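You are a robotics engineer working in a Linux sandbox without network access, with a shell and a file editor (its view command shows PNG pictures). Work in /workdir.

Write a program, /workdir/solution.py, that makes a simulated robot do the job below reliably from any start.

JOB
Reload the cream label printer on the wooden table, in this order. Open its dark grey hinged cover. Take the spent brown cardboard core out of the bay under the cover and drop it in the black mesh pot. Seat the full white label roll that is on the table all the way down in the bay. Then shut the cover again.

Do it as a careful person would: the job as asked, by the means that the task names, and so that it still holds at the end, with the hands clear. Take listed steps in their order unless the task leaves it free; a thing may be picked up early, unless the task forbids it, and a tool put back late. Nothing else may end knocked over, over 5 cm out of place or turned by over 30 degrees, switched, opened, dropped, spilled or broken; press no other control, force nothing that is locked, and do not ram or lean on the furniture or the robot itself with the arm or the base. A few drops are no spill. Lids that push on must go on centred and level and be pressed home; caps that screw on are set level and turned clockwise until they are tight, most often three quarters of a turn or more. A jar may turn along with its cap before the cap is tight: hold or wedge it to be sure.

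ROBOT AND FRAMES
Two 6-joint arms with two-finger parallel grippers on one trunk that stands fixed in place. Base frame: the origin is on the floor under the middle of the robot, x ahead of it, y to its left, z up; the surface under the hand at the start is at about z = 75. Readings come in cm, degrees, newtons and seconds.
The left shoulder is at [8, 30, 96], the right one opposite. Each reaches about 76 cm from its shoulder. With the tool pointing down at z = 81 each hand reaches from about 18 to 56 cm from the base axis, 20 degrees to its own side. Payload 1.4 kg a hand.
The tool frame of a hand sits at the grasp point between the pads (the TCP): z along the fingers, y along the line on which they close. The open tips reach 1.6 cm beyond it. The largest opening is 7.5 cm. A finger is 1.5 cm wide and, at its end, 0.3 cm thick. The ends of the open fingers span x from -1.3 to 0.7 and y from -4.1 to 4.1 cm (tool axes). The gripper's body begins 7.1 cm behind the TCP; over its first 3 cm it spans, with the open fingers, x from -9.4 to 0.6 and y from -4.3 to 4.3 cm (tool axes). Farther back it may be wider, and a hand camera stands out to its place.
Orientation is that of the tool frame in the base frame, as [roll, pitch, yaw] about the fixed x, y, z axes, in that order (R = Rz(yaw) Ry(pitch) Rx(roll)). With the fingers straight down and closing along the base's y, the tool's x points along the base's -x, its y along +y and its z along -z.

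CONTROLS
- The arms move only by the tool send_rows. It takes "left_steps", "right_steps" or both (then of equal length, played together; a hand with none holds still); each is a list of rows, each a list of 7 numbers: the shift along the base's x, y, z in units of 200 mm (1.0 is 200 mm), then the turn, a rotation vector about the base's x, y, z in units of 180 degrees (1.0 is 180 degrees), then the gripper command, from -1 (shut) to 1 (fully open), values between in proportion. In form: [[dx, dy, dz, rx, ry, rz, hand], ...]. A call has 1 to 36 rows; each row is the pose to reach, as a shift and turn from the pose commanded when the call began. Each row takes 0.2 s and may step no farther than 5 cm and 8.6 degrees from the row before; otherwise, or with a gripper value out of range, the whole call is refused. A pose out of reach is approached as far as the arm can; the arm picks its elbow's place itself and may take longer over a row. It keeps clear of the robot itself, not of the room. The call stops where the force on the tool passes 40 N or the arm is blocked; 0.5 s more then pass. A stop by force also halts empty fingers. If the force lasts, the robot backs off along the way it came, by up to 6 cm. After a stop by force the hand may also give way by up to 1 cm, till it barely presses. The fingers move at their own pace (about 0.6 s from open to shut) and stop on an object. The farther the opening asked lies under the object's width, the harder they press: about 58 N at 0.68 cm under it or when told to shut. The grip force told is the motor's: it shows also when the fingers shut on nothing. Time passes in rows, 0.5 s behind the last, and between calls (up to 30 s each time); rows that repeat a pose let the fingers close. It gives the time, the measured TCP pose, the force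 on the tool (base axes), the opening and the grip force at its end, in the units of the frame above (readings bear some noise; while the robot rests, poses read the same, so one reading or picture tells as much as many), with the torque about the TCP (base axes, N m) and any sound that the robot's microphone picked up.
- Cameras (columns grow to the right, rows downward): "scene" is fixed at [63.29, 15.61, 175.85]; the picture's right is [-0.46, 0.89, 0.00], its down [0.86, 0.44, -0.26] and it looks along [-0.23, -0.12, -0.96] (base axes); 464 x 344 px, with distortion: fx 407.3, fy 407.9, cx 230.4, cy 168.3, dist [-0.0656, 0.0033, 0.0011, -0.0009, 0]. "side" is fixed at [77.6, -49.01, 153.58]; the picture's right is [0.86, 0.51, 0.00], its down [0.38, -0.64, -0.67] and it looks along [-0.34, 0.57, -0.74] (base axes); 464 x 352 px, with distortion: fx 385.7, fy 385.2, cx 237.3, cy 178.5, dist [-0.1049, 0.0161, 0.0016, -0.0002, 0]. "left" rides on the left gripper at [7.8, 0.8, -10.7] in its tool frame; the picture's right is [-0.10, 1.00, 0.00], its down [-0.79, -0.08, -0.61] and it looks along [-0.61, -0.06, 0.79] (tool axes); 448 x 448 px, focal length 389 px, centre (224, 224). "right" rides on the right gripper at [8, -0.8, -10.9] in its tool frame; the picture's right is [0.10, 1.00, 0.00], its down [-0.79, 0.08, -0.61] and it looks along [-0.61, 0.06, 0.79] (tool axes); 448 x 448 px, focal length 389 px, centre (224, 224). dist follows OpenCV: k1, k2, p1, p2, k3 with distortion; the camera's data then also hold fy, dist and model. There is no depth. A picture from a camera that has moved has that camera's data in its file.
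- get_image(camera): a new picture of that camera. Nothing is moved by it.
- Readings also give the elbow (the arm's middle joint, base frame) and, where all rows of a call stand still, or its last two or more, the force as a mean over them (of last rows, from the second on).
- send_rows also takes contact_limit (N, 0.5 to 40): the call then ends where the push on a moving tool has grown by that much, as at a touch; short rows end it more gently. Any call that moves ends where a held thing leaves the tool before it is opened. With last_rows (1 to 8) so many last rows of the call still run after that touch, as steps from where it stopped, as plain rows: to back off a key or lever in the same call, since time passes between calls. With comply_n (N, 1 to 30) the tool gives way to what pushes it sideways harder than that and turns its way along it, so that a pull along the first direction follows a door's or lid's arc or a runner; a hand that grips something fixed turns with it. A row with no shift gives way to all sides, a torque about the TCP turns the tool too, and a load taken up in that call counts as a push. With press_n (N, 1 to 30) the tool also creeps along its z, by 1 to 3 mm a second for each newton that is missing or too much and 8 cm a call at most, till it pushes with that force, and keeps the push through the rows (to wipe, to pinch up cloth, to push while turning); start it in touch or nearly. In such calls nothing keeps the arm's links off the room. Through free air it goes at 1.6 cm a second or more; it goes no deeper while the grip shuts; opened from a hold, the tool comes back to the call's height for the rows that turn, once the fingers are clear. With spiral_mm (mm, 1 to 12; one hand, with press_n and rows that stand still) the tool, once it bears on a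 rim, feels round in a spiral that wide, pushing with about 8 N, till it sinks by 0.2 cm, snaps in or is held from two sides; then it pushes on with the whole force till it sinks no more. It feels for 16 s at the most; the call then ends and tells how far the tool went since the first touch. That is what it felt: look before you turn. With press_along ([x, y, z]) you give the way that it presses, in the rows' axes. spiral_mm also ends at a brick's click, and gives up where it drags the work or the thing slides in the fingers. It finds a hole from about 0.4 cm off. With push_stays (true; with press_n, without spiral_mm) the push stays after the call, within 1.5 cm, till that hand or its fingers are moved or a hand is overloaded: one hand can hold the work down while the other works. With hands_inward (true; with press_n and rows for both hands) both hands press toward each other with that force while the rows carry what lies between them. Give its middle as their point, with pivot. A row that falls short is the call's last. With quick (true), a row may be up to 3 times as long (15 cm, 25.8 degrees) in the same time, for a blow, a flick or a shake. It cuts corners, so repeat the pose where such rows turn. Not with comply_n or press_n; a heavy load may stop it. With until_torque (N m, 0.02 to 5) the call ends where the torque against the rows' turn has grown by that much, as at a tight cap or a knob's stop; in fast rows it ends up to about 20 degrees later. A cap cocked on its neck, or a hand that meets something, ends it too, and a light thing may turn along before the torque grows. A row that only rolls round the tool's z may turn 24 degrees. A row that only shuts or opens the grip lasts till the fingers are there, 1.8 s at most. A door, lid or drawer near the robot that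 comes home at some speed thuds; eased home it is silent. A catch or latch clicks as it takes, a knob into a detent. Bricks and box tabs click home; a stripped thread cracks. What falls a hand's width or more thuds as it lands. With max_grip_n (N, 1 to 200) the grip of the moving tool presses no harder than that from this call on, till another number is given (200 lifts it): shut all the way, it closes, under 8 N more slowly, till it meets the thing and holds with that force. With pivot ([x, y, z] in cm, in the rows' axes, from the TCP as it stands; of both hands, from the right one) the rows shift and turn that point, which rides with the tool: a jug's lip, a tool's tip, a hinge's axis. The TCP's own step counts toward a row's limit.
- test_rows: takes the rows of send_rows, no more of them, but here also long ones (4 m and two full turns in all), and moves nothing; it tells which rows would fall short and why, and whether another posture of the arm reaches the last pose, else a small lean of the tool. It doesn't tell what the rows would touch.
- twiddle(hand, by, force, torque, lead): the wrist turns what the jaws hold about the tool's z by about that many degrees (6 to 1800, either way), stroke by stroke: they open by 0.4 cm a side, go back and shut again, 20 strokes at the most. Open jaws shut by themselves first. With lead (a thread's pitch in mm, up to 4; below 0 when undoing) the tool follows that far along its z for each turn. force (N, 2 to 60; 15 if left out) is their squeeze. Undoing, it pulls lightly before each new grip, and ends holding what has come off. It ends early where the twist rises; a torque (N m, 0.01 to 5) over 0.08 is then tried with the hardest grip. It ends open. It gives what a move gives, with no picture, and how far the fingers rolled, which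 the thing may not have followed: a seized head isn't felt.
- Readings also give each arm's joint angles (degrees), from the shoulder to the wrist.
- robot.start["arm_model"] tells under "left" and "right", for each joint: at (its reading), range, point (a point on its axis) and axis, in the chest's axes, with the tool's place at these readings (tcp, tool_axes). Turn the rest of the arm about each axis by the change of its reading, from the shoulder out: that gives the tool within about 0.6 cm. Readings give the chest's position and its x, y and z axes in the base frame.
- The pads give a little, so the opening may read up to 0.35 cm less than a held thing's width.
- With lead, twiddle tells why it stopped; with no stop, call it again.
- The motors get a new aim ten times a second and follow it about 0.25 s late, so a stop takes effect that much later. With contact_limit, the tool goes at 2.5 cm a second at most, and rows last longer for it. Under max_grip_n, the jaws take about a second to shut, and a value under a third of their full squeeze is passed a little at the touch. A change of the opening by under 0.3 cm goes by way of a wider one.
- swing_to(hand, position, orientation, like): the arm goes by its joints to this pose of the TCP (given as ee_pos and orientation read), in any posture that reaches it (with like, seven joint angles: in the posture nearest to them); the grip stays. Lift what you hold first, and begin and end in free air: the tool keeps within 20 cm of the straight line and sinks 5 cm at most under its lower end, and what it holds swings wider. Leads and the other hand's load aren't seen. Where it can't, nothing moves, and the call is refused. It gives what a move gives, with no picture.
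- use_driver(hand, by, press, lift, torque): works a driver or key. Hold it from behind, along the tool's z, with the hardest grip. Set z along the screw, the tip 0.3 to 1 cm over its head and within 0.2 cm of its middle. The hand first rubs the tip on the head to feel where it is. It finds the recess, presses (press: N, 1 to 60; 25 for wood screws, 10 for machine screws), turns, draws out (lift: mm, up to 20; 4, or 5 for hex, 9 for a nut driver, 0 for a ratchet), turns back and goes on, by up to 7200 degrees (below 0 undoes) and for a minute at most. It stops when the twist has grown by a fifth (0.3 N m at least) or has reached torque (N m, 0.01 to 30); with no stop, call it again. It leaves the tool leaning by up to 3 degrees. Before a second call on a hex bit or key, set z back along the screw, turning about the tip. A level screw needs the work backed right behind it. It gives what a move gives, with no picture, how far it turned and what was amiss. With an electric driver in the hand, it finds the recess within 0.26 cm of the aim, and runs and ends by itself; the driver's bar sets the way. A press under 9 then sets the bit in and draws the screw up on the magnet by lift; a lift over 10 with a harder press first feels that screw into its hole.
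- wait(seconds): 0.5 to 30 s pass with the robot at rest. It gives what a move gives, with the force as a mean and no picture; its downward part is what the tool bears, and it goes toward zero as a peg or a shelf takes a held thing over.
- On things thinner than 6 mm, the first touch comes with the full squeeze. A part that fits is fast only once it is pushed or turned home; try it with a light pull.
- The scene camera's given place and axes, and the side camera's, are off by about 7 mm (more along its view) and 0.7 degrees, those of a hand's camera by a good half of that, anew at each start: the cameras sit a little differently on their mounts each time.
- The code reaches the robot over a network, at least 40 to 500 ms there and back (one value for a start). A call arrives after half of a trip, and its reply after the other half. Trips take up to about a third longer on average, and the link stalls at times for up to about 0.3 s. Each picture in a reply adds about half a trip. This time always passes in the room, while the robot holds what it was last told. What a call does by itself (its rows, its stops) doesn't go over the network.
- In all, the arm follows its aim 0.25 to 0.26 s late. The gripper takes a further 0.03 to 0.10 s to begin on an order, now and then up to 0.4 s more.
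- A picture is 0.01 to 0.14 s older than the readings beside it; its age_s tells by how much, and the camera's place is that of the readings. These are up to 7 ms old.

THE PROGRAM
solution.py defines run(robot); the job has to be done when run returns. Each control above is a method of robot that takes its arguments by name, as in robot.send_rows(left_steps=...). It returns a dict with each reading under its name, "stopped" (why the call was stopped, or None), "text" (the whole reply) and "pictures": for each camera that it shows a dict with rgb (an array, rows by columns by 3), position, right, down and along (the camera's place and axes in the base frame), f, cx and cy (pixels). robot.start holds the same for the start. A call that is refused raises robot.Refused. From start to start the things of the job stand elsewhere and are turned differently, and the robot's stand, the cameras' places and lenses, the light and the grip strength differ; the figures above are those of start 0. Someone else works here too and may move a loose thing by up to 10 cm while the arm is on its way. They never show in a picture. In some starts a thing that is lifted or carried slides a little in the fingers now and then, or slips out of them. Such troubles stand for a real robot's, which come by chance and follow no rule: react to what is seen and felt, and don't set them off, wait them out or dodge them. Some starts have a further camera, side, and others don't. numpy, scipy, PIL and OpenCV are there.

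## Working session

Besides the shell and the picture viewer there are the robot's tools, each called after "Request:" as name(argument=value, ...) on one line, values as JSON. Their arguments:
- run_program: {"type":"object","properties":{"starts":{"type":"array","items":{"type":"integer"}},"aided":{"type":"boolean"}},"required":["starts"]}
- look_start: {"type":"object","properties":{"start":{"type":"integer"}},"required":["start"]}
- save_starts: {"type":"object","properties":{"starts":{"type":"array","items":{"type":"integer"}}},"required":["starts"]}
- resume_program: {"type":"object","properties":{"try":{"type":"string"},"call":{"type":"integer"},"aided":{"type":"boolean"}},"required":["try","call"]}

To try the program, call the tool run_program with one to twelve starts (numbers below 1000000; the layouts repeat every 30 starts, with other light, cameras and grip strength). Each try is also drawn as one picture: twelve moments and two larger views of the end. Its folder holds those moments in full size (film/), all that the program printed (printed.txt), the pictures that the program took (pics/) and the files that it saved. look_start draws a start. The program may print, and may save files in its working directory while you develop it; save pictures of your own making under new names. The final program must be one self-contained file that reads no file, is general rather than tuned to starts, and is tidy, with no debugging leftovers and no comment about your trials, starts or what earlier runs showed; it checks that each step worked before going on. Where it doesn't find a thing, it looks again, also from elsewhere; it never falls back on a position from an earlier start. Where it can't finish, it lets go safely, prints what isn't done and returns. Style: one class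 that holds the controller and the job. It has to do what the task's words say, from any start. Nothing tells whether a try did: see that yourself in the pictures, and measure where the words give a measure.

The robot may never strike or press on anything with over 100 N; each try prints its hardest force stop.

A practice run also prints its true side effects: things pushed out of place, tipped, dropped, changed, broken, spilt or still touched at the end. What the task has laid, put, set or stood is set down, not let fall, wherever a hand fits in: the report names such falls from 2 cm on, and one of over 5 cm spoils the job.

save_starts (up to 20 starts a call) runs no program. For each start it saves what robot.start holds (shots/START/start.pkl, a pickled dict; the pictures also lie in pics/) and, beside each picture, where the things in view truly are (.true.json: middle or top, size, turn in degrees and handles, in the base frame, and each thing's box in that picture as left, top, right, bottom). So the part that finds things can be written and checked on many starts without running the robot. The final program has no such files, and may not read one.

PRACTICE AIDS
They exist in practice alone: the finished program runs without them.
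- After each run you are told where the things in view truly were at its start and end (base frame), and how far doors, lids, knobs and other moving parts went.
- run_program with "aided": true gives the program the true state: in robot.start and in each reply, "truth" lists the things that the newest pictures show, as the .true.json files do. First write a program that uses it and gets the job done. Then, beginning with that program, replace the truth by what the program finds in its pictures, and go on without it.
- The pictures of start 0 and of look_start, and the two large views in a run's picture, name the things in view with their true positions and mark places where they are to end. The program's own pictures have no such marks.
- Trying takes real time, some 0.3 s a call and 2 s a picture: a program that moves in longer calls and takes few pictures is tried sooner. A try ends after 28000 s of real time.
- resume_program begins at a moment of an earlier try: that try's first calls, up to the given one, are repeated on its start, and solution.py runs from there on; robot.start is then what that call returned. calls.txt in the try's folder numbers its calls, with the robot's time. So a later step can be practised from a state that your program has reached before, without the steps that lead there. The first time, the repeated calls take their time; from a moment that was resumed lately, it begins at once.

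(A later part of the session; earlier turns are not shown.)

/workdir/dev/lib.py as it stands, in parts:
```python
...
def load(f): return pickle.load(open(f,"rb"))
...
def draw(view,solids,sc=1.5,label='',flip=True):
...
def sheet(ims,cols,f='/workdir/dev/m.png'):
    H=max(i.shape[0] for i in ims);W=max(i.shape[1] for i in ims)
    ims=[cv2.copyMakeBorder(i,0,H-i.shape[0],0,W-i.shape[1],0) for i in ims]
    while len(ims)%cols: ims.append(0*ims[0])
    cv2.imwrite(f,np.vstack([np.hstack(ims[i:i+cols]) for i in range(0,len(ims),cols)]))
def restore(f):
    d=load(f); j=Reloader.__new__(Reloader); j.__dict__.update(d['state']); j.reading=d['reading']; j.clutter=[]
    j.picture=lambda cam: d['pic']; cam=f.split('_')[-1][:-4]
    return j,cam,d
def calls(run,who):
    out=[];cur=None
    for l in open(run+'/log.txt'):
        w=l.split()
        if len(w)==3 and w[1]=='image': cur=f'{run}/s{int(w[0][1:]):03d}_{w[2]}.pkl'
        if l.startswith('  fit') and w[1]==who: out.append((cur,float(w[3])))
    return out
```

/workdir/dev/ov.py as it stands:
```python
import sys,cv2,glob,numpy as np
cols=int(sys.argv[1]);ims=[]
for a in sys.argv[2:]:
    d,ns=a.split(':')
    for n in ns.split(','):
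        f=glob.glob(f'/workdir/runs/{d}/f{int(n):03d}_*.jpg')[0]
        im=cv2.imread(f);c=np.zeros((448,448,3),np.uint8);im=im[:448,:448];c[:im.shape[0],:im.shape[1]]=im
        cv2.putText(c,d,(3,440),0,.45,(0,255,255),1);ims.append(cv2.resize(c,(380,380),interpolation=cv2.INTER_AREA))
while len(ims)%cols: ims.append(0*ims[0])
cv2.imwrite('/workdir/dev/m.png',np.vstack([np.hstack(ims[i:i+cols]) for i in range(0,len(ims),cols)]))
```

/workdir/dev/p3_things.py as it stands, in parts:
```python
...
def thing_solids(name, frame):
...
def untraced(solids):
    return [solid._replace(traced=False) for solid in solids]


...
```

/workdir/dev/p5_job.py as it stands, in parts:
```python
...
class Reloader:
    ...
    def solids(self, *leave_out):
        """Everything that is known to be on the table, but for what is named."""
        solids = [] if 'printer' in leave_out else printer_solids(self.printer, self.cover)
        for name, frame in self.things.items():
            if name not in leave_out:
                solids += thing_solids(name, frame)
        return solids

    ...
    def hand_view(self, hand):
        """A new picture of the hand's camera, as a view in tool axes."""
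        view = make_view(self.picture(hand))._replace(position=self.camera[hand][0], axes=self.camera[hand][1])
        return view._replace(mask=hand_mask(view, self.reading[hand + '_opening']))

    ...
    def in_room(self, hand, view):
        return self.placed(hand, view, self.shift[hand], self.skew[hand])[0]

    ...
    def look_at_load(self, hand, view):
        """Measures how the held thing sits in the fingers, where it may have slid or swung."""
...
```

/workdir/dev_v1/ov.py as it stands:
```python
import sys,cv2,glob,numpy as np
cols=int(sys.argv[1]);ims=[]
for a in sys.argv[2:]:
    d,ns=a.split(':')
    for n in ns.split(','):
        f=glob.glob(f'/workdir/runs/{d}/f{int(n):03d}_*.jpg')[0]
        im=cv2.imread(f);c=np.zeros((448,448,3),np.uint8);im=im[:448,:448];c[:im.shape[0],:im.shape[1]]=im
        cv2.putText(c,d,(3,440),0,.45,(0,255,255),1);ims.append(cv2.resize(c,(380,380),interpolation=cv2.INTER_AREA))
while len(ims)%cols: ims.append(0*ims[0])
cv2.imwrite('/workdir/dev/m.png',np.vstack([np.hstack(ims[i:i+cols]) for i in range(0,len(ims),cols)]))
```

Request:
run_program(starts=[123442,555023,9010,60024,3055,710006,48027,1978])

```text
start 123442: the program ran to its end; ended at 239 s after 125 calls; force stops 0; side effects: none; picture: runs/014_start123442/film.png
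truly, at the start (base frame, cm): label printer lid middle [58.1, -2.0, 85.9], turned to -0.0 degrees (shut 0.0, open 105.0); pen pot middle [55.0, -18.8, 79.9], turned -103.0 degrees; label roll middle [53.8, 21.6, 79.0], turned 46.0 degrees; packing tape roll middle [54.9, 36.1, 81.0], turned -89.0 degrees; printer power switch middle [48.4, -6.4, 85.6], turned to 12.0 degrees (shut -12.0, open 12.0); print button middle [48.4, 2.2, 85.6], slid to -0.0 (shut 0.0, open 0.3); label printer middle [50.2, -2.0, 80.2], turned -90.0 degrees; label printer cord middle [73.3, -14.9, 78.5]
truly, at the end (base frame, cm): label printer lid middle [58.1, -2.0, 85.9], turned to -0.0 degrees (shut 0.0, open 105.0); spent label core middle [55.5, -18.8, 79.4], turned -116.0 degrees; pen pot middle [55.0, -18.8, 79.9], turned -103.0 degrees; label roll middle [58.0, -1.5, 81.0], turned 1.0 degrees; packing tape roll middle [54.9, 36.1, 81.0], turned -89.0 degrees
truly, parts that move: label printer lid turns from 0 (shut) to 105 (open) degrees: -0 at the start, -0 to 105 on the way, -0 at the end; printer power switch turns from -12 (shut) to 12 (open) degrees: 12 at the start, 12 to 12 on the way, 12 at the end; print button slides from 0 (shut) to 3 (open) mm: -0 at the start, -0 to -0 on the way, -0 at the end; gashed adapter box lid turns from 0 (shut) to 170 (open) degrees: -0 at the start, -0 to -0 on the way, -0 at the end; flat adapter box lid turns from 0 (shut) to 170 (open) degrees: -0 at the start, -0 to -0 on the way, -0 at the end; long box lid turns from 0 (shut) to 170 (open) degrees: -0 at the start, -0 to -0 on the way, -0 at the end
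The core is in the pot, the roll is seated and the cover is shut.

start 555023: the program ran to its end; ended at 211 s after 126 calls; force stops 0; side effects: none; picture: runs/014_start555023/film.png
truly, at the start (base frame, cm): label printer lid middle [58.1, 3.0, 85.9], turned to -0.0 degrees (shut 0.0, open 105.0); pen pot middle [57.9, -17.9, 79.9], turned -172.0 degrees; label roll middle [46.9, 18.9, 79.0], turned -20.0 degrees; packing tape roll middle [54.9, 41.1, 81.0], turned -89.0 degrees; print button middle [48.4, 7.2, 85.6], slid to -0.0 (shut 0.0, open 0.3); printer power switch middle [48.4, -1.4, 85.6], turned to 12.0 degrees (shut -12.0, open 12.0); label printer middle [50.2, 3.0, 80.2], turned -90.0 degrees; label printer cord middle [73.3, -9.9, 78.5]
truly, at the end (base frame, cm): label printer lid middle [58.1, 3.0, 85.9], turned to -0.0 degrees (shut 0.0, open 105.0); spent label core middle [57.8, -18.1, 79.4], turned -125.0 degrees; pen pot middle [57.9, -17.9, 79.9], turned -172.0 degrees; label roll middle [58.0, 3.3, 81.0], turned -54.0 degrees; packing tape roll middle [54.9, 41.1, 81.0], turned -89.0 degrees; free end of the full spare tape roll middle [37.4, 84.0, 98.4], turned to 0.0 degrees (shut -10.0, open 178.0); twelve volt two amp adapter box middle [15.0, 91.0, 98.4], turned -87.0 degrees; full spare tape roll middle [36.0, 90.0, 98.4], turned -90.0 degrees; twelve volt two amp adapter box lid middle [15.0, 91.4, 100.8], turned to -0.0 degrees (shut 0.0, open 170.0)
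truly, parts that move: label printer lid turns from 0 (shut) to 105 (open) degrees: -0 at the start, -0 to 99.7 on the way, -0 at the end; print button slides from 0 (shut) to 3 (open) mm: -0 at the start, -0 to -0 on the way, -0 at the end; printer power switch turns from -12 (shut) to 12 (open) degrees: 12 at the start, 12 to 12 on the way, 12 at the end; free end of the full spare tape roll turns from -10 (shut) to 178 (open) degrees: 0 at the start, 0 to 0 on the way, 0 at the end; twelve volt two amp adapter box lid turns from 0 (shut) to 170 (open) degrees: -0 at the start, -0 to -0 on the way, -0 at the end; gashed adapter box lid turns from 0 (shut) to 170 (open) degrees: -0 at the start, -0 to -0 on the way, -0 at the end; flat adapter box lid turns from 0 (shut) to 170 (open) degrees: -0 at the start, -0 to -0 on the way, -0 at the end; long box lid turns from 0 (shut) to 170 (open) degrees: -0 at the start, -0 to -0 on the way, -0 at the end
The core is in the pot, the roll is seated and the cover is shut.

start 9010: the program ran to its end; ended at 206 s after 127 calls; force stops 0; side effects: none; picture: runs/014_start9010/film.png
truly, at the start (base frame, cm): label printer lid middle [58.1, -2.0, 85.9], turned to -0.0 degrees (shut 0.0, open 105.0); pen pot middle [53.3, -17.4, 79.9], turned -13.0 degrees; label roll middle [62.8, 18.3, 79.0], turned -89.0 degrees; packing tape roll middle [54.9, 36.1, 81.0], turned -89.0 degrees; printer power switch middle [48.4, -6.4, 85.6], turned to 12.0 degrees (shut -12.0, open 12.0); print button middle [48.4, 2.2, 85.6], slid to -0.0 (shut 0.0, open 0.3); label printer middle [50.2, -2.0, 80.2], turned -90.0 degrees; label printer cord middle [73.3, -14.9, 78.5]
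truly, at the end (base frame, cm): label printer lid middle [58.1, -2.0, 85.9], turned to -0.0 degrees (shut 0.0, open 105.0); spent label core middle [53.7, -17.5, 79.4], turned -130.0 degrees; pen pot middle [53.3, -17.4, 79.9], turned -13.0 degrees; label roll middle [57.9, -1.9, 81.0], turned -129.0 degrees; packing tape roll middle [54.9, 36.1, 81.0], turned -89.0 degrees; free end of the full spare tape roll middle [37.4, 79.0, 98.4], turned to 0.0 degrees (shut -10.0, open 178.0); full spare tape roll middle [36.0, 85.0, 98.4], turned -90.0 degrees; twelve volt two amp adapter box middle [15.0, 86.0, 98.4], turned -87.0 degrees
truly, parts that move: label printer lid turns from 0 (shut) to 105 (open) degrees: -0 at the start, -0 to 105 on the way, -0 at the end; printer power switch turns from -12 (shut) to 12 (open) degrees: 12 at the start, 12 to 12 on the way, 12 at the end; print button slides from 0 (shut) to 3 (open) mm: -0 at the start, -0 to -0 on the way, -0 at the end; free end of the full spare tape roll turns from -10 (shut) to 178 (open) degrees: 0 at the start, 0 to 0 on the way, 0 at the end; gashed adapter box lid turns from 0 (shut) to 170 (open) degrees: -0 at the start, -0 to -0 on the way, -0 at the end; flat adapter box lid turns from 0 (shut) to 170 (open) degrees: -0 at the start, -0 to -0 on the way, -0 at the end; long box lid turns from 0 (shut) to 170 (open) degrees: -0 at the start, -0 to -0 on the way, -0 at the end
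The core is in the pot, the roll is seated and the cover is shut.

start 60024: the program ran to its end; ended at 234 s after 121 calls; force stops 0; side effects: none; picture: runs/014_start60024/film.png
truly, at the start (base frame, cm): label printer lid middle [48.1, 8.0, 85.9], turned to -0.0 degrees (shut 0.0, open 105.0); pen pot middle [46.7, -23.7, 79.9], turned -150.0 degrees; label roll middle [38.9, 30.0, 79.0], turned -22.0 degrees; packing tape roll middle [44.9, 46.1, 81.0], turned -89.0 degrees; print button middle [38.4, 12.2, 85.6], slid to -0.0 (shut 0.0, open 0.3); label printer middle [40.2, 8.0, 80.2], turned -90.0 degrees; printer power switch middle [38.4, 3.6, 85.6], turned to 12.0 degrees (shut -12.0, open 12.0); label printer cord middle [63.3, -4.9, 78.5]; gashed adapter box lid middle [78.6, 24.9, 79.8], turned to -0.0 degrees (shut 0.0, open 170.0); flat adapter box lid middle [78.7, 36.6, 79.8], turned to -0.0 degrees (shut 0.0, open 170.0); gashed adapter box middle [78.6, 24.5, 77.4], turned -92.0 degrees; flat adapter box middle [78.7, 36.2, 77.4], turned -92.0 degrees; long box lid middle [79.6, 50.4, 82.9], turned to -0.0 degrees (shut 0.0, open 170.0)
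truly, at the end (base frame, cm): label printer lid middle [48.1, 8.0, 85.9], turned to -0.0 degrees (shut 0.0, open 105.0); spent label core middle [47.2, -23.7, 79.4], turned -123.0 degrees; pen pot middle [46.7, -23.7, 79.9], turned -150.0 degrees; label roll middle [48.1, 7.9, 81.0], turned -73.0 degrees; packing tape roll middle [44.9, 46.1, 81.0], turned -89.0 degrees; print button middle [38.4, 12.2, 85.6], slid to -0.0 (shut 0.0, open 0.3)
truly, parts that move: label printer lid turns from 0 (shut) to 105 (open) degrees: -0 at the start, -0 to 105 on the way, -0 at the end; print button slides from 0 (shut) to 3 (open) mm: -0 at the start, -0 to -0 on the way, -0 at the end; printer power switch turns from -12 (shut) to 12 (open) degrees: 12 at the start, 12 to 12 on the way, 12 at the end; gashed adapter box lid turns from 0 (shut) to 170 (open) degrees: -0 at the start, -0 to -0 on the way, -0 at the end; flat adapter box lid turns from 0 (shut) to 170 (open) degrees: -0 at the start, -0 to -0 on the way, -0 at the end; long box lid turns from 0 (shut) to 170 (open) degrees: -0 at the start, -0 to -0 on the way, -0 at the end
The core is in the pot, the roll is seated and the cover is shut.

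start 3055: the program ran to its end; ended at 209 s after 118 calls; force stops 0; side effects: none; picture: runs/014_start3055/film.png
truly, at the start (base frame, cm): label printer lid middle [53.1, 3.0, 85.9], turned to -0.0 degrees (shut 0.0, open 105.0); pen pot middle [45.3, -11.0, 79.9], turned 6.0 degrees; label roll middle [43.1, 17.7, 79.0], turned 11.0 degrees; packing tape roll middle [49.9, 41.1, 81.0], turned -89.0 degrees; print button middle [43.4, 7.2, 85.6], slid to -0.0 (shut 0.0, open 0.3); printer power switch middle [43.4, -1.4, 85.6], turned to 12.0 degrees (shut -12.0, open 12.0); label printer middle [45.2, 3.0, 80.2], turned -90.0 degrees; label printer cord middle [68.3, -9.9, 78.5]
truly, at the end (base frame, cm): label printer lid middle [53.1, 3.0, 85.9], turned to -0.0 degrees (shut 0.0, open 105.0); spent label core middle [45.9, -10.9, 79.4], turned -108.0 degrees; pen pot middle [45.3, -11.0, 79.9], turned 5.0 degrees; label roll middle [53.1, 3.1, 81.0], turned -24.0 degrees; packing tape roll middle [49.9, 41.1, 81.0], turned -89.0 degrees; free end of the full spare tape roll middle [32.4, 84.0, 98.4], turned to 0.0 degrees (shut -10.0, open 178.0); full spare tape roll middle [31.0, 90.0, 98.4], turned -90.0 degrees
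truly, parts that move: label printer lid turns from 0 (shut) to 105 (open) degrees: -0 at the start, -0 to 105 on the way, -0 at the end; print button slides from 0 (shut) to 3 (open) mm: -0 at the start, -0 to -0 on the way, -0 at the end; printer power switch turns from -12 (shut) to 12 (open) degrees: 12 at the start, 12 to 12 on the way, 12 at the end; free end of the full spare tape roll turns from -10 (shut) to 178 (open) degrees: 0 at the start, 0 to 0 on the way, 0 at the end; gashed adapter box lid turns from 0 (shut) to 170 (open) degrees: -0 at the start, -0 to -0 on the way, -0 at the end; flat adapter box lid turns from 0 (shut) to 170 (open) degrees: -0 at the start, -0 to -0 on the way, -0 at the end; long box lid turns from 0 (shut) to 170 (open) degrees: -0 at the start, -0 to -0 on the way, -0 at the end
The core is in the pot, the roll is seated and the cover is shut.

start 710006: the program ran to its end; ended at 222 s after 120 calls; force stops 0; side effects: none; picture: runs/014_start710006/film.png
truly, at the start (base frame, cm): label printer lid middle [53.1, 8.0, 85.9], turned to -0.0 degrees (shut 0.0, open 105.0); pen pot middle [43.3, -12.3, 79.9], turned 177.0 degrees; label roll middle [54.8, 29.0, 79.0], turned 25.0 degrees; print button middle [43.4, 12.2, 85.6], slid to -0.0 (shut 0.0, open 0.3); packing tape roll middle [49.9, 46.1, 81.0], turned -89.0 degrees; label printer middle [45.2, 8.0, 80.2], turned -90.0 degrees; printer power switch middle [43.4, 3.6, 85.6], turned to 12.0 degrees (shut -12.0, open 12.0); label printer cord middle [68.3, -4.9, 78.5]
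truly, at the end (base frame, cm): label printer lid middle [53.1, 8.0, 85.9], turned to -0.0 degrees (shut 0.0, open 105.0); spent label core middle [43.7, -12.2, 79.4], turned -114.0 degrees; pen pot middle [43.3, -12.3, 79.9], turned 177.0 degrees; label roll middle [52.9, 8.2, 81.0], turned -26.0 degrees; packing tape roll middle [49.9, 46.1, 81.0], turned -89.0 degrees; print button middle [43.4, 12.2, 85.6], slid to -0.0 (shut 0.0, open 0.3); free end of the full spare tape roll middle [32.4, 89.0, 98.4], turned to 0.0 degrees (shut -10.0, open 178.0)
truly, parts that move: label printer lid turns from 0 (shut) to 105 (open) degrees: -0 at the start, -0 to 102.6 on the way, -0 at the end; print button slides from 0 (shut) to 3 (open) mm: -0 at the start, -0 to -0 on the way, -0 at the end; printer power switch turns from -12 (shut) to 12 (open) degrees: 12 at the start, 12 to 12 on the way, 12 at the end; free end of the full spare tape roll turns from -10 (shut) to 178 (open) degrees: 0 at the start, 0 to 0 on the way, 0 at the end; gashed adapter box lid turns from 0 (shut) to 170 (open) degrees: -0 at the start, -0 to -0 on the way, -0 at the end; flat adapter box lid turns from 0 (shut) to 170 (open) degrees: -0 at the start, -0 to -0 on the way, -0 at the end; long box lid turns from 0 (shut) to 170 (open) degrees: -0 at the start, -0 to -0 on the way, -0 at the end
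The core is in the pot, the roll is seated and the cover is shut.

start 48027: the program ran to its end; ended at 191 s after 118 calls; force stops 0; side effects: none; picture: runs/014_start48027/film.png
truly, at the start (base frame, cm): label printer lid middle [53.1, 8.0, 85.9], turned to -0.0 degrees (shut 0.0, open 105.0); pen pot middle [56.2, -17.7, 79.9], turned 173.0 degrees; label roll middle [46.7, 29.7, 79.0], turned 78.0 degrees; print button middle [43.4, 12.2, 85.6], slid to -0.0 (shut 0.0, open 0.3); packing tape roll middle [49.9, 46.1, 81.0], turned -89.0 degrees; label printer middle [45.2, 8.0, 80.2], turned -90.0 degrees; printer power switch middle [43.4, 3.6, 85.6], turned to 12.0 degrees (shut -12.0, open 12.0); label printer cord middle [68.3, -4.9, 78.5]
truly, at the end (base frame, cm): label printer lid middle [53.1, 8.0, 85.9], turned to -0.0 degrees (shut 0.0, open 105.0); spent label core middle [56.6, -17.6, 79.4], turned -123.0 degrees; pen pot middle [56.2, -17.7, 79.9], turned 173.0 degrees; label roll middle [53.0, 8.1, 81.0], turned 28.0 degrees; packing tape roll middle [49.9, 46.1, 81.0], turned -89.0 degrees; free end of the full spare tape roll middle [32.4, 89.0, 98.4], turned to 0.0 degrees (shut -10.0, open 178.0); print button middle [43.4, 12.2, 85.6], slid to -0.0 (shut 0.0, open 0.3)
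truly, parts that move: label printer lid turns from 0 (shut) to 105 (open) degrees: -0 at the start, -0 to 102.1 on the way, -0 at the end; print button slides from 0 (shut) to 3 (open) mm: -0 at the start, -0 to -0 on the way, -0 at the end; printer power switch turns from -12 (shut) to 12 (open) degrees: 12 at the start, 12 to 12 on the way, 12 at the end; free end of the full spare tape roll turns from -10 (shut) to 178 (open) degrees: 0 at the start, 0 to 0 on the way, 0 at the end; gashed adapter box lid turns from 0 (shut) to 170 (open) degrees: -0 at the start, -0 to -0 on the way, -0 at the end; flat adapter box lid turns from 0 (shut) to 170 (open) degrees: -0 at the start, -0 to -0 on the way, -0 at the end; long box lid turns from 0 (shut) to 170 (open) degrees: -0 at the start, -0 to -0 on the way, -0 at the end
The core is in the pot, the roll is seated and the cover is shut.

start 1978: the program ran to its end; ended at 198 s after 121 calls; force stops 0; side effects: none; picture: runs/014_start1978/film.png
truly, at the start (base frame, cm): label printer lid middle [53.1, -2.0, 85.9], turned to -0.0 degrees (shut 0.0, open 105.0); pen pot middle [53.6, -28.3, 79.9], turned 142.0 degrees; label roll middle [43.1, 13.9, 79.0], turned -52.0 degrees; packing tape roll middle [49.9, 36.1, 81.0], turned -89.0 degrees; free end of the packing tape roll middle [49.8, 42.0, 79.1], turned to 0.0 degrees (shut -10.0, open 178.0); printer power switch middle [43.4, -6.4, 85.6], turned to 12.0 degrees (shut -12.0, open 12.0); print button middle [43.4, 2.2, 85.6], slid to -0.0 (shut 0.0, open 0.3); label printer middle [45.2, -2.0, 80.2], turned -90.0 degrees; label printer cord middle [68.3, -14.9, 78.5]; flat adapter box lid middle [83.7, 26.6, 79.8], turned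 to -0.0 degrees (shut 0.0, open 170.0)
truly, at the end (base frame, cm): label printer lid middle [53.1, -2.0, 85.9], turned to -0.0 degrees (shut 0.0, open 105.0); spent label core middle [54.2, -28.6, 79.4], turned -107.0 degrees; pen pot middle [53.7, -28.4, 79.9], turned 142.0 degrees; label roll middle [53.1, -2.0, 81.0], turned -79.0 degrees; packing tape roll middle [49.9, 36.1, 81.0], turned -89.0 degrees
truly, parts that move: label printer lid turns from 0 (shut) to 105 (open) degrees: -0 at the start, -0 to 102.4 on the way, -0 at the end; free end of the packing tape roll turns from -10 (shut) to 178 (open) degrees: 0 at the start, 0 to 0 on the way, 0 at the end; printer power switch turns from -12 (shut) to 12 (open) degrees: 12 at the start, 12 to 12 on the way, 12 at the end; print button slides from 0 (shut) to 3 (open) mm: -0 at the start, -0 to -0 on the way, -0 at the end; flat adapter box lid turns from 0 (shut) to 170 (open) degrees: -0 at the start, -0 to -0 on the way, -0 at the end; gashed adapter box lid turns from 0 (shut) to 170 (open) degrees: -0 at the start, -0 to -0 on the way, -0 at the end; long box lid turns from 0 (shut) to 170 (open) degrees: -0 at the start, -0 to -0 on the way, -0 at the end
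The core is in the pot, the roll is seated and the cover is shut.
```

```bash
cd /workdir; rm -rf dev_v2; mkdir dev_v2; cp dev/p?_*.py dev/dbg.py dev_v2/; cd runs; python3 ../dev/summ2.py 014_* | grep -v "^    o"; for d in 014_*; do echo $d $(grep look_at_printer $d/log.txt | sed 's/\] dx.*//' | awk '{print $NF}' | tr '\n' ' '); done; grep -h look_at_load 014*/log.txt | awk '{m=0; s=$0; sub(/.*dx \[/,"",s); sub(/\]/,"",s); split(s,a," "); if ((a[1]^2+a[3]^2>0.16 || a[5]^2>4) && $4>.58) print}' | cut -c1-150; grep -h "push_cover_open\|lift_cover n" 014_start9010/log.txt | cut -c1-200
```

```text
014_start123442 maxF (11.4, '44', 'take/settle') low
014_start1978 maxF (12.3, '112', 'shut_cover/travel') low 10able:0.46
014_start3055 maxF (15.6, '94', 'seat_roll/settle') low 41load:0.35
014_start48027 maxF (11.9, '54', 'drop_core/settle') low
014_start555023 maxF (13.3, '72', 'look_in_pot/travel') low 18prin:0.46
014_start60024 maxF (10.5, '19', 'open_cover/lift_cover') low 2nter:0.18 3nter:0.20 4nter:0.29
014_start710006 maxF (10.8, '94', 'seat_roll/settle') low
014_start9010 maxF (10.6, '100', 'seat_roll/settle') low
014_start123442 -0.1 -0.13 -0.16 33.28 105.27 106.21 106.18 106.22 106.16 106.15 105.46 105.53 105.43 105.45 105.24 105.53 -0.27
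014_start1978 0.01 0.07 -0.04 35.13 102.18 103.61 103.66 103.73 103.75 103.76 102.68 102.7 102.62 102.62 102.48 102.31 -0.22
014_start3055 0.13 0.02 -0.04 33.79 100.91 102.01 101.95 101.94 101.88 101.85 101.44 101.53 101.41 101.41 105.13 105.26 -0.2
014_start48027 -0.06 0.02 -0.05 34.03 101.92 103.7 103.62 103.6 103.51 103.51 102.28 102.37 102.37 102.38 102.17 101.98 -0.23
014_start555023 0.35 0.05 -0.1 34.32 99.53 100.22 100.12 100.2 100.15 100.35 100. 100.04 99.9 99.88 99.79 99.92 0.04
014_start60024 -0.05 0.02 -0.03 39.47 105.09 105.79 105.76 105.84 105.89 105.9 105.44 105.46 105.33 105.34 105.25 105.24 -0.26
014_start710006 -0.03 0.04 -0.05 35.06 102.31 103.69 103.49 103.36 103.33 103.3 102.79 102.83 102.86 102.86 102.64 102.59 -0.22
014_start9010 -0.08 -0.08 -0.15 31.74 104.98 106.39 106.27 106.26 106.19 106.15 105.3 105.25 105.29 105.24 105.08 105.21 -0.25
  fit021 look_at_load seen 0.96 n 67 cov 0.96 x [ 0.42  0.01 -0.14  0.08 -0.59 -0.06] dx [ 0.42  0.01 -0.14  0.08 -0.59 -0.06]
  fit022 look_at_load seen 0.94 n 69 cov 0.94 x [ 0.15 -0.02  0.09  0.05 -2.18 -0.03] dx [ 0.15 -0.02  0.09  0.05 -2.18 -0.03]
  fit038 look_at_load seen 0.77 n 94 cov 0.77 x [ 0.49 -0.   -0.28 -0.06 11.9   0.02] dx [ 0.49 -0.   -0.28 -0.06 11.9   0.02]
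  fit039 look_at_load seen 0.77 n 94 cov 0.77 x [ -0.43  -0.     0.42  -0.01 -11.82   0.02] dx [ -0.43  -0.     0.42  -0.01 -11.82   0.02]
  fit040 look_at_load seen 0.77 n 93 cov 0.77 x [ 1.34 -0.   -0.51 -0.08 29.69  0.01] dx [ 1.34 -0.   -0.51 -0.08 29.69  0.01]
  fit046 look_at_load seen 0.80 n 117 cov 0.82 x [ 0.53 -0.   -0.34  0.03 11.97  0.04] dx [ 0.53 -0.   -0.34  0.03 11.97  0.04]
  fit047 look_at_load seen 0.80 n 117 cov 0.82 x [ -0.42  -0.     0.4    0.03 -11.89   0.04] dx [ -0.42  -0.     0.4    0.03 -11.89   0.04]
  fit020 look_at_load seen 0.91 n 66 cov 0.91 x [-0.46 -0.02  0.12  0.28 -1.14 -0.26] dx [-0.46 -0.02  0.12  0.28 -1.14 -0.26]
  fit020 look_at_load seen 0.95 n 66 cov 0.95 x [ 0.14  0.01 -0.18  0.01 -3.92 -0.02] dx [ 0.14  0.01 -0.18  0.01 -3.92 -0.02]
  fit034 look_at_load seen 0.78 n 98 cov 0.78 x [ 0.23  0.02  0.44 -0.42  7.07  0.46] dx [ 0.23  0.02  0.44 -0.42  7.07  0.46]
  fit035 look_at_load seen 0.97 n 112 cov 0.98 x [ 0.49  0.02 -0.42 -0.21 12.04  0.16] dx [ 0.49  0.02 -0.42 -0.21 12.04  0.16]
  fit036 look_at_load seen 0.94 n 118 cov 1.00 x [ 0.32 -0.02  0.65  0.05 -4.54 -0.05] dx [ 0.32 -0.02  0.65  0.05 -4.54 -0.05]
c18 t30.6 l open_cover/lift_cover n17 [54.49, -2.76, 95.26] [-178.4, 45.8, -179.0] F [-4.3, 2.6, -3.3] o 4.4 16.7 q4 52.0 lag [0.  0.  0.8]
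c23 t36.8 l push_cover_open/set_opening n2 [46.91, -2.49, 99.28] [-178.6, 38.2, -178.4] F [-0.6, 0.1, -1.3] o 0.4 0.0 q4 53.8 lag [0. 0. 0.]
c24 t38.4 l push_cover_open/travel n5 [48.89, -3.41, 92.85] [-174.6, 55.9, -175.2] F [-3.8, 0.9, 1.8] o 0.4 0.1 q4 89.0 lag [0. 0. 0.]
c25 t39.4 l push_cover_open/settle n2 [48.89, -3.41, 92.84] [-174.6, 55.9, -175.2] F [-3.2, 1.8, 1.0] o 0.4 0.1 q4 89.0 lag [0. 0. 0.]
c26 t40.3 l push_cover_open/settle n2 [49.2, -3.11, 92.07] [-175.2, 55.8, -175.5] F [-0.4, 0.3, 1.6] o 0.4 0.1 q4 89.5 lag [ 0.08  0.23 -0.67]
c27 t45.9 l open_cover/push_cover_open n25 [64.1, -3.13, 98.0] [-173.0, 70.6, -173.5] F [-4.0, 2.9, 0.6] o 0.4 0.0 q4 56.0 lag [ 0.08  0.23 -0.67]
c28 t47.1 l push_cover_open/settle n3 [64.84, -3.2, 98.39] [-170.7, 73.3, -171.3] F [0.0, -0.4, 2.3] o 0.4 0.6 q4 56.7 lag [ 0.08  0.23 -0.67]
c29 t48.1 l push_cover_open/settle n2 [64.85, -3.18, 98.36] [-170.8, 73.3, -171.3] F [-5.9, 3.3, 1.0] o 0.4 0.1 q4 56.8 lag [ 0.19  0.29 -0.81]
  GAP True push_cover_open start -0.46 min -0.46 end 3.63 solid,pose,point (np.int64(0), np.int64(0), np.int64(1))
c30 t49.2 l push_cover_open/travel n3 [60.73, -2.95, 96.74] [-177.9, 60.8, -177.6] F [3.2, -1.4, -1.1] o 0.4 0.1 q4 53.2 lag [0. 0. 0.]
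c31 t50.6 l push_cover_open/set_opening n2 [60.64, -3.09, 96.82] [-177.5, 60.8, -177.2] F [0.1, 0.6, -3.1] o 7.5 0.1 q4 53.0 lag [0. 0. 0.]
```

View /workdir/runs/014_start9010/film.png

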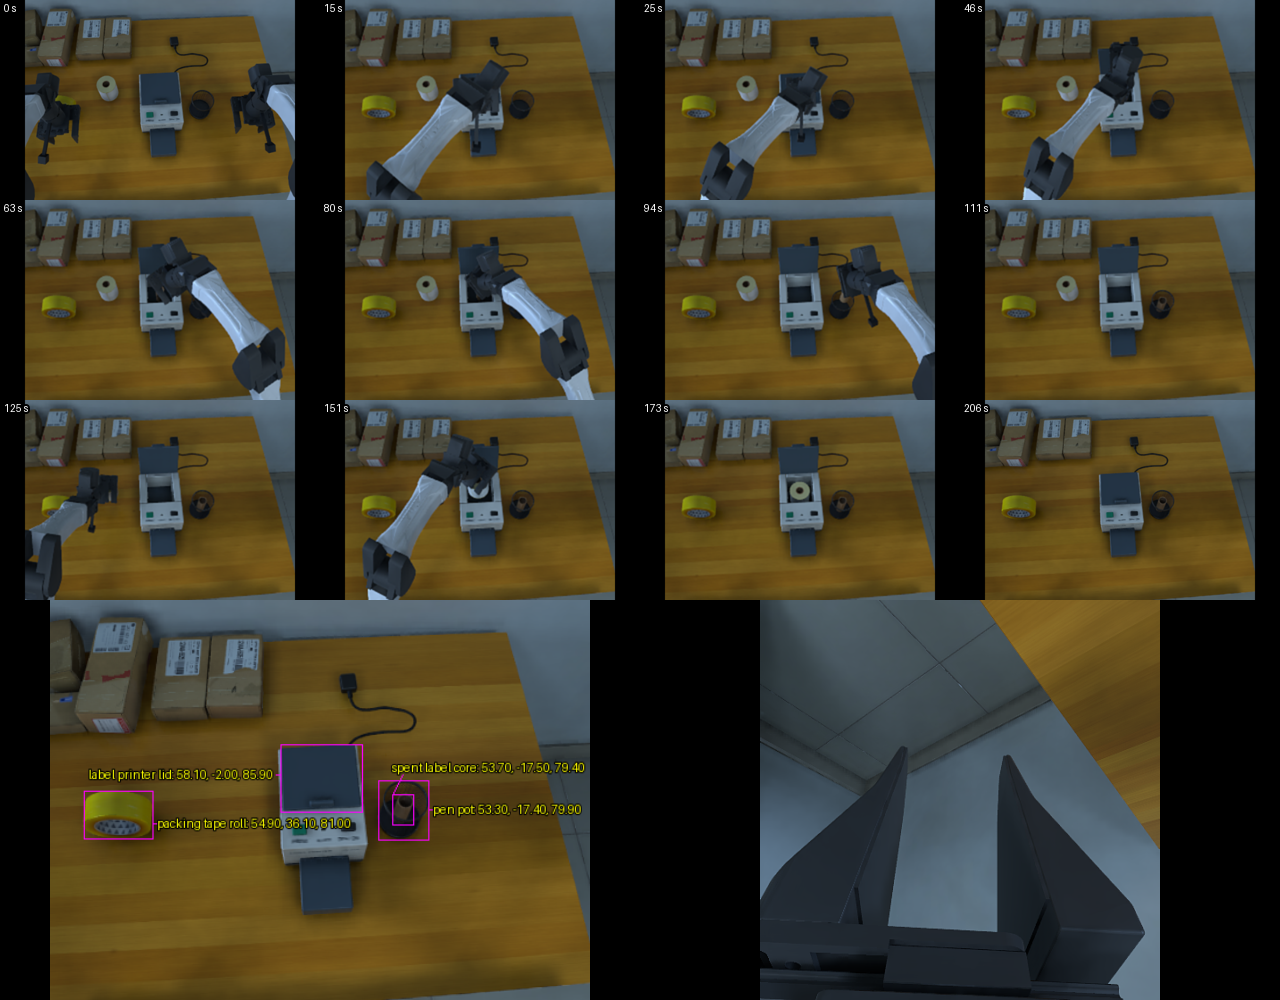

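```bash
cd /workdir/runs; grep -l "fit035 look_at_load seen 0.97 n 112" 014*/log.txt; grep -l "fit038 look_at_load seen 0.77" 014*/log.txt;  grep -l "fit046 look_at_load seen 0.80" 014*/log.txt; f=$(grep -l "fit035 look_at_load seen 0.97 n 112" 014*/log.txt); grep -B8 -A8 "fit035 look_at_load" $f | cut -c1-190; head -12 014_start60024/log.txt | cut -c1-150; grep -A24 "fit036" 014_start3055/log.txt | cut -c1-190; cd ../dev; python3 ov.py 4 014_start60024:2,3,4,5 014_start555023:18 014_start3055:37,38 $(basename $(dirname $f)):35
```

```text
014_start9010/log.txt
014_start3055/log.txt
014_start3055/log.txt
c88 t134.1 l take/settle n2 [62.35, 17.93, 83.4] [179.9, 47.7, 170.0] F [-4.2, 0.0, 1.5] o 7.5 0.1 q4 87.2 lag [-0.08  0.08 -0.56]
c89 image left
  fit033 look_on_table seen 0.98 n 117 cov 0.98 x [ 0.04  0.09 -0.    0.   -0.02 -0.01] dx [ 0.04  0.09 -0.    0.   -0.02 -0.01]
c90 t135.9 l take/grip n3 [62.36, 17.94, 83.4] [180.0, 47.8, 170.0] F [0.0, 0.4, 2.6] o 7.1 56.3 q4 87.2 lag [-0.08  0.08 -0.56]
c91 t137.1 l take/grip n3 [62.36, 17.94, 83.4] [180.0, 47.8, 170.0] F [0.3, 1.4, 2.3] o 7.1 55.8 q4 87.2 lag [-0.08  0.08 -0.56]
c92 t141.2 l lift/travel n18 [61.51, 18.19, 94.33] [179.7, 43.4, 169.8] F [-0.3, 0.6, -5.6] o 7.1 55.9 q4 70.1 lag [0.  0.  0.8]
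c93 image left
  fit034 look_at_load seen 0.78 n 98 cov 0.78 x [ 0.23  0.02  0.44 -0.42  7.07  0.46] dx [ 0.23  0.02  0.44 -0.42  7.07  0.46]
  fit035 look_at_load seen 0.97 n 112 cov 0.98 x [ 0.49  0.02 -0.42 -0.21 12.04  0.16] dx [ 0.49  0.02 -0.42 -0.21 12.04  0.16]
c94 t145.5 l seat_roll/travel n14 [53.89, 11.21, 96.26] [178.1, 44.5, 128.1] F [1.8, -0.7, -0.5] o 7.1 55.4 q4 81.9 lag [0.  0.  0.8]
c95 image left
  fit036 look_at_load seen 0.94 n 118 cov 1.00 x [ 0.32 -0.02  0.65  0.05 -4.54 -0.05] dx [ 0.32 -0.02  0.65  0.05 -4.54 -0.05]
c96 t147.9 l seat_roll/travel n7 [53.83, 2.2, 97.03] [178.1, 43.1, 127.3] F [-3.8, 2.3, -2.9] o 7.07 54.5 q4 66.5 lag [0.  0.  0.8]
c97 image left
  fit037 look_at_printer seen 0.91 n 163 cov 0.95 x [  0.05   2.12  -1.05   0.85   3.16  -0.53 105.3 ] dx [ 0.2   0.31 -0.08  0.52 -0.02  0.15 -0.85]
  fit038 look_at_load seen 0.93 n 110 cov 0.99 x [ 0.23 -0.    0.28  0.06 -0.39 -0.06] dx [ 0.23 -0.    0.28  0.06 -0.39 -0.06]
c98 t150.9 l seat_roll/settle n8 [56.92, -1.69, 96.34] [178.0, 46.8, 127.2] F [-6.8, 4.8, -3.9] o 7.07 54.6 q4 53.7 lag [0.  0.  0.8]
c1 t3.7 l park/travel n12 [23.74, 46.84, 100.66] [179.8, 19.7, -137.0] F [0.2, 1.3, 0.6] o 7.51 0.1 q4 110.8 lag [0. 0. 0.]
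c2 t6.9 r park/travel n12 [23.83, -46.78, 100.62] [-179.8, 19.9, 137.1] F [1.4, -0.8, 2.4] o 7.51 0.0 q4 111.1 lag [0. 0. 0.]
c3 image right
c4 image scene
  fit001 find_printer seen 1.00 n 219 cov 1.00 x [49.08  7.69 75.93  0.5 ] dx [-0.22 -0.11  0.93  0.5 ]
c5 image side
  fit002 find_printer seen 0.18 n 162 cov 0.01 x [ 55.11 -42.    75.06 -71.22] dx [ 0.08 -0.38  0.06  0.78]
  fit003 find_printer seen 0.20 n 106 cov 0.22 x [ 18.91 -46.63  75.79 -84.43] dx [-0.94 -0.94  0.79 -0.43]
  fit004 find_printer seen 0.29 n 95 cov 0.18 x [ 16.83 -48.59  74.25 -94.26] dx [ 0.03  0.72 -0.75  1.74]
c6 t12.8 l park/travel n4 [23.76, 46.87, 100.67] [179.8, 19.8, -137.0] F [1.1, 1.6, 2.3] o 7.51 0.1 q4 110.8 lag [0. 0. 0.]
c7 t17.5 l sight_printer/travel n18 [36.42, 7.84, 98.07] [-179.5, 24.8, -178.9] F [-3.2, 4.0, -0.8] o 7.51 0.1 q4 91.5 lag [0. 0. 0.]
c8 image left
  fit036 look_at_printer seen 0.96 n 173 cov 1.00 x [ -1.27   0.18   0.43  -0.69  -3.21  -0.49 101.44] dx [ 0.15  0.43 -0.31 -0.58  0.14  0.27 -0.42]
  fit037 look_at_load seen 0.77 n 94 cov 0.77 x [-0.01 -0.    0.02 -0.03  0.05  0.02] dx [-0.01 -0.    0.02 -0.03  0.05  0.02]
  fit038 look_at_load seen 0.77 n 94 cov 0.77 x [ 0.49 -0.   -0.28 -0.06 11.9   0.02] dx [ 0.49 -0.   -0.28 -0.06 11.9   0.02]
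  fit039 look_at_load seen 0.77 n 94 cov 0.77 x [ -0.43  -0.     0.42  -0.01 -11.82   0.02] dx [ -0.43  -0.     0.42  -0.01 -11.82   0.02]
  fit040 look_at_load seen 0.77 n 93 cov 0.77 x [ 1.34 -0.   -0.51 -0.08 29.69  0.01] dx [ 1.34 -0.   -0.51 -0.08 29.69  0.01]
  fit041 look_at_load seen 0.35 n 52 cov 0.35 x [-0.31  0.01  0.8  -0.07 -1.84  0.14] dx [-0.31  0.01  0.8  -0.07 -1.84  0.14]
c92 t154.4 l seat_roll/settle n8 [52.46, 4.07, 94.25] [-176.4, 29.1, 130.0] F [-8.8, 3.5, -5.7] o 7.1 50.9 q4 47.2 lag [0.  0.  0.8]
c93 t155.7 l seat_roll/settle n3 [53.16, 3.51, 94.42] [-176.7, 29.0, 129.8] F [6.0, -3.0, -0.3] o 7.1 50.8 q4 39.8 lag [ 0.66 -0.59  0.84]
c94 t156.8 l seat_roll/settle n2 [53.33, 3.24, 94.26] [-176.7, 29.0, 129.7] F [-12.7, 6.4, -6.5] o 7.1 50.9 q4 38.0 lag [ 0.82 -0.8   0.75]
c95 image left
  fit042 look_at_printer seen 0.99 n 90 cov 1.00 x [ -1.38   0.1    0.28  -1.18  -3.33  -0.41 101.53] dx [-0.12 -0.08 -0.15 -0.49 -0.13  0.08  0.1 ]
  fit043 look_at_load seen 0.84 n 114 cov 0.86 x [ 0.04 -0.   -0.05  0.05  0.21 -0.  ] dx [ 0.04 -0.   -0.05  0.05  0.21 -0.  ]
c96 t159.8 l seat_roll/settle n6 [53.6, 3.19, 91.14] [-177.0, 28.9, 129.7] F [-7.0, 3.0, -2.6] o 7.1 51.2 q4 47.0 lag [ 0.82 -0.8   0.75]
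c97 t160.9 l seat_roll/settle n2 [53.55, 3.19, 90.79] [-176.9, 28.8, 129.7] F [0.5, -0.1, -0.8] o 7.1 50.9 q4 48.0 lag [ 0.78 -0.76  0.53]
c98 image left
  fit044 look_at_printer seen 1.00 n 100 cov 1.00 x [ -1.35  -0.02   0.37  -0.67  -3.17  -0.2  101.41] dx [ 0.03 -0.11  0.09  0.51  0.16  0.2  -0.12]
  fit045 look_at_load seen 0.80 n 117 cov 0.82 x [ 0.02 -0.   -0.02  0.03  0.04  0.04] dx [ 0.02 -0.   -0.02  0.03  0.04  0.04]
  fit046 look_at_load seen 0.80 n 117 cov 0.82 x [ 0.53 -0.   -0.34  0.03 11.97  0.04] dx [ 0.53 -0.   -0.34  0.03 11.97  0.04]
  fit047 look_at_load seen 0.80 n 117 cov 0.82 x [ -0.42  -0.     0.4    0.03 -11.89   0.04] dx [ -0.42  -0.     0.4    0.03 -11.89   0.04]
c99 t164.5 l seat_roll/settle n7 [53.45, 3.29, 86.4] [-177.0, 29.0, 129.6] F [0.6, -1.2, -0.5] o 7.1 50.9 q4 58.8 lag [ 0.78 -0.76  0.53]
c100 image left
  fit048 look_at_printer seen 0.97 n 94 cov 0.99 x [ -1.36  -0.18   0.39  -0.63  -3.21  -0.18 101.41] dx [-0.01 -0.16  0.02  0.04 -0.03  0.02  0.  ]
c101 t167.0 l seat_roll/settle n6 [53.34, 3.43, 84.43] [-176.9, 28.8, 129.7] F [-1.1, -0.2, -0.6] o 7.1 51.0 q4 62.0 lag [ 0.78 -0.76  0.53]
c102 t168.1 l let_go/set_opening n2 [53.64, 3.33, 84.5] [-177.3, 29.5, 129.3] F [2.1, -1.6, -0.2] o 7.5 0.1 q4 62.1 lag [ 0.78 -0.76  0.53]
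c103 t170.9 l seat_roll/let_go n11 [53.62, 3.5, 89.81] [-176.5, 23.8, 129.2] F [1.0, -0.3, -2.5] o 7.5 0.1 q4 32.1 lag [ 0.78 -0.76  0.53]
```

View /workdir/dev/m.png

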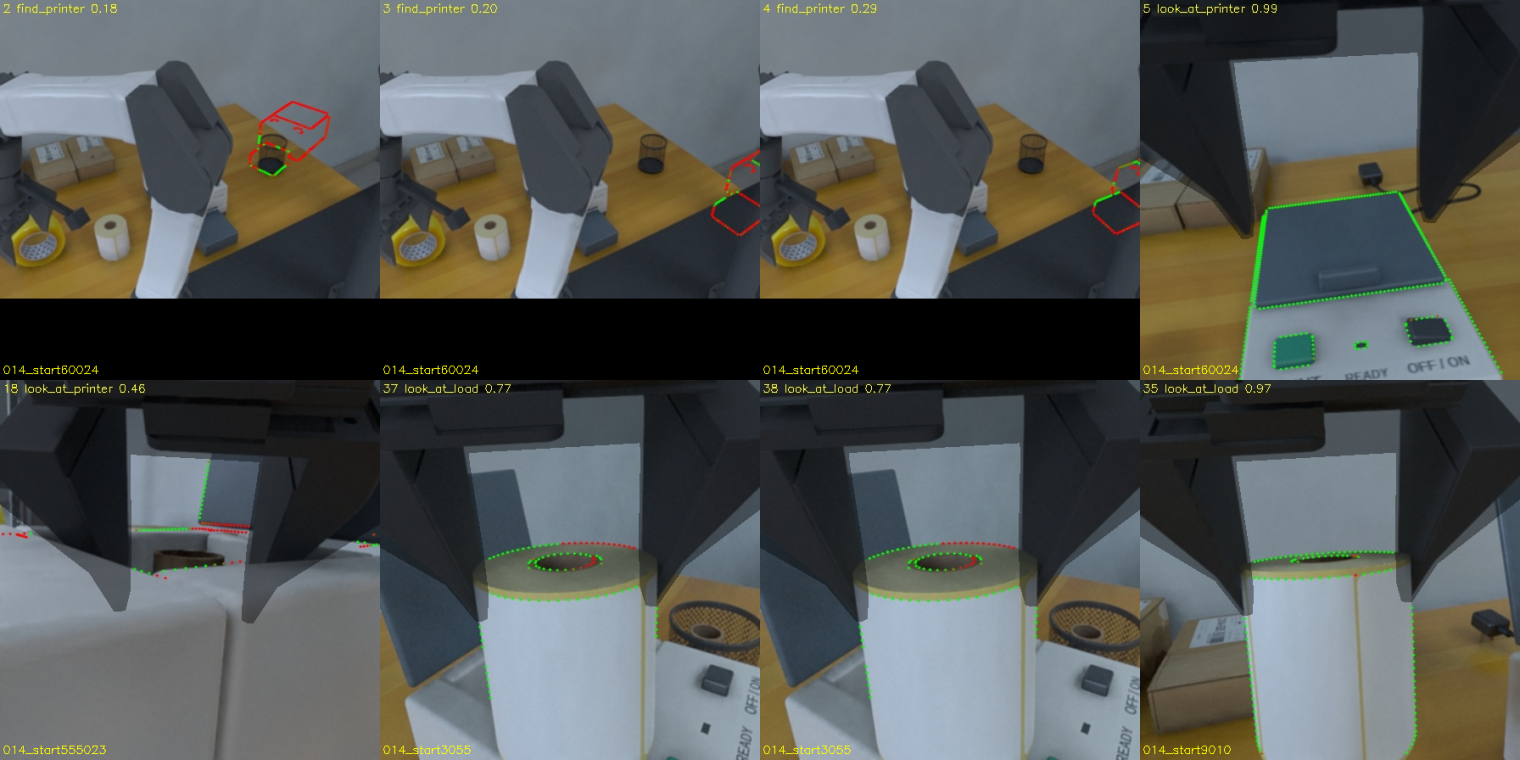

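```bash
cd /workdir/dev; cat > t15.py <<'E'
exec(open('lib.py').read())
ims=[]
run='../runs/014_start9010'
for f in sorted({a for a,b in calls(run,'look_at_load') if 'left' in a})[:4]:
    j,cam,d=restore(f); v=j.hand_view(cam); print(f,j.held[cam][1][1],j.held[cam][1][0][:,2]); j.look_at_load(cam,v)
    ims.append(draw(j.in_room(cam,v),thing_solids(*j.load(cam))+untraced(j.solids()),1,f[-13:]))
sheet(ims,4)
E
python3 t15.py
```

```text
../runs/014_start9010/s093_left.pkl [-0.77  0.   -0.05] [-0.7  -0.   -0.71]
../runs/014_start9010/s095_left.pkl [-0.77  0.   -0.06] [-0.7  -0.   -0.71]
../runs/014_start9010/s097_left.pkl [-0.22 -0.01  0.37] [-0.64 -0.   -0.77]
../runs/014_start9010/s101_left.pkl [ 0.03 -0.01  0.63] [-0.64 -0.   -0.77]
```

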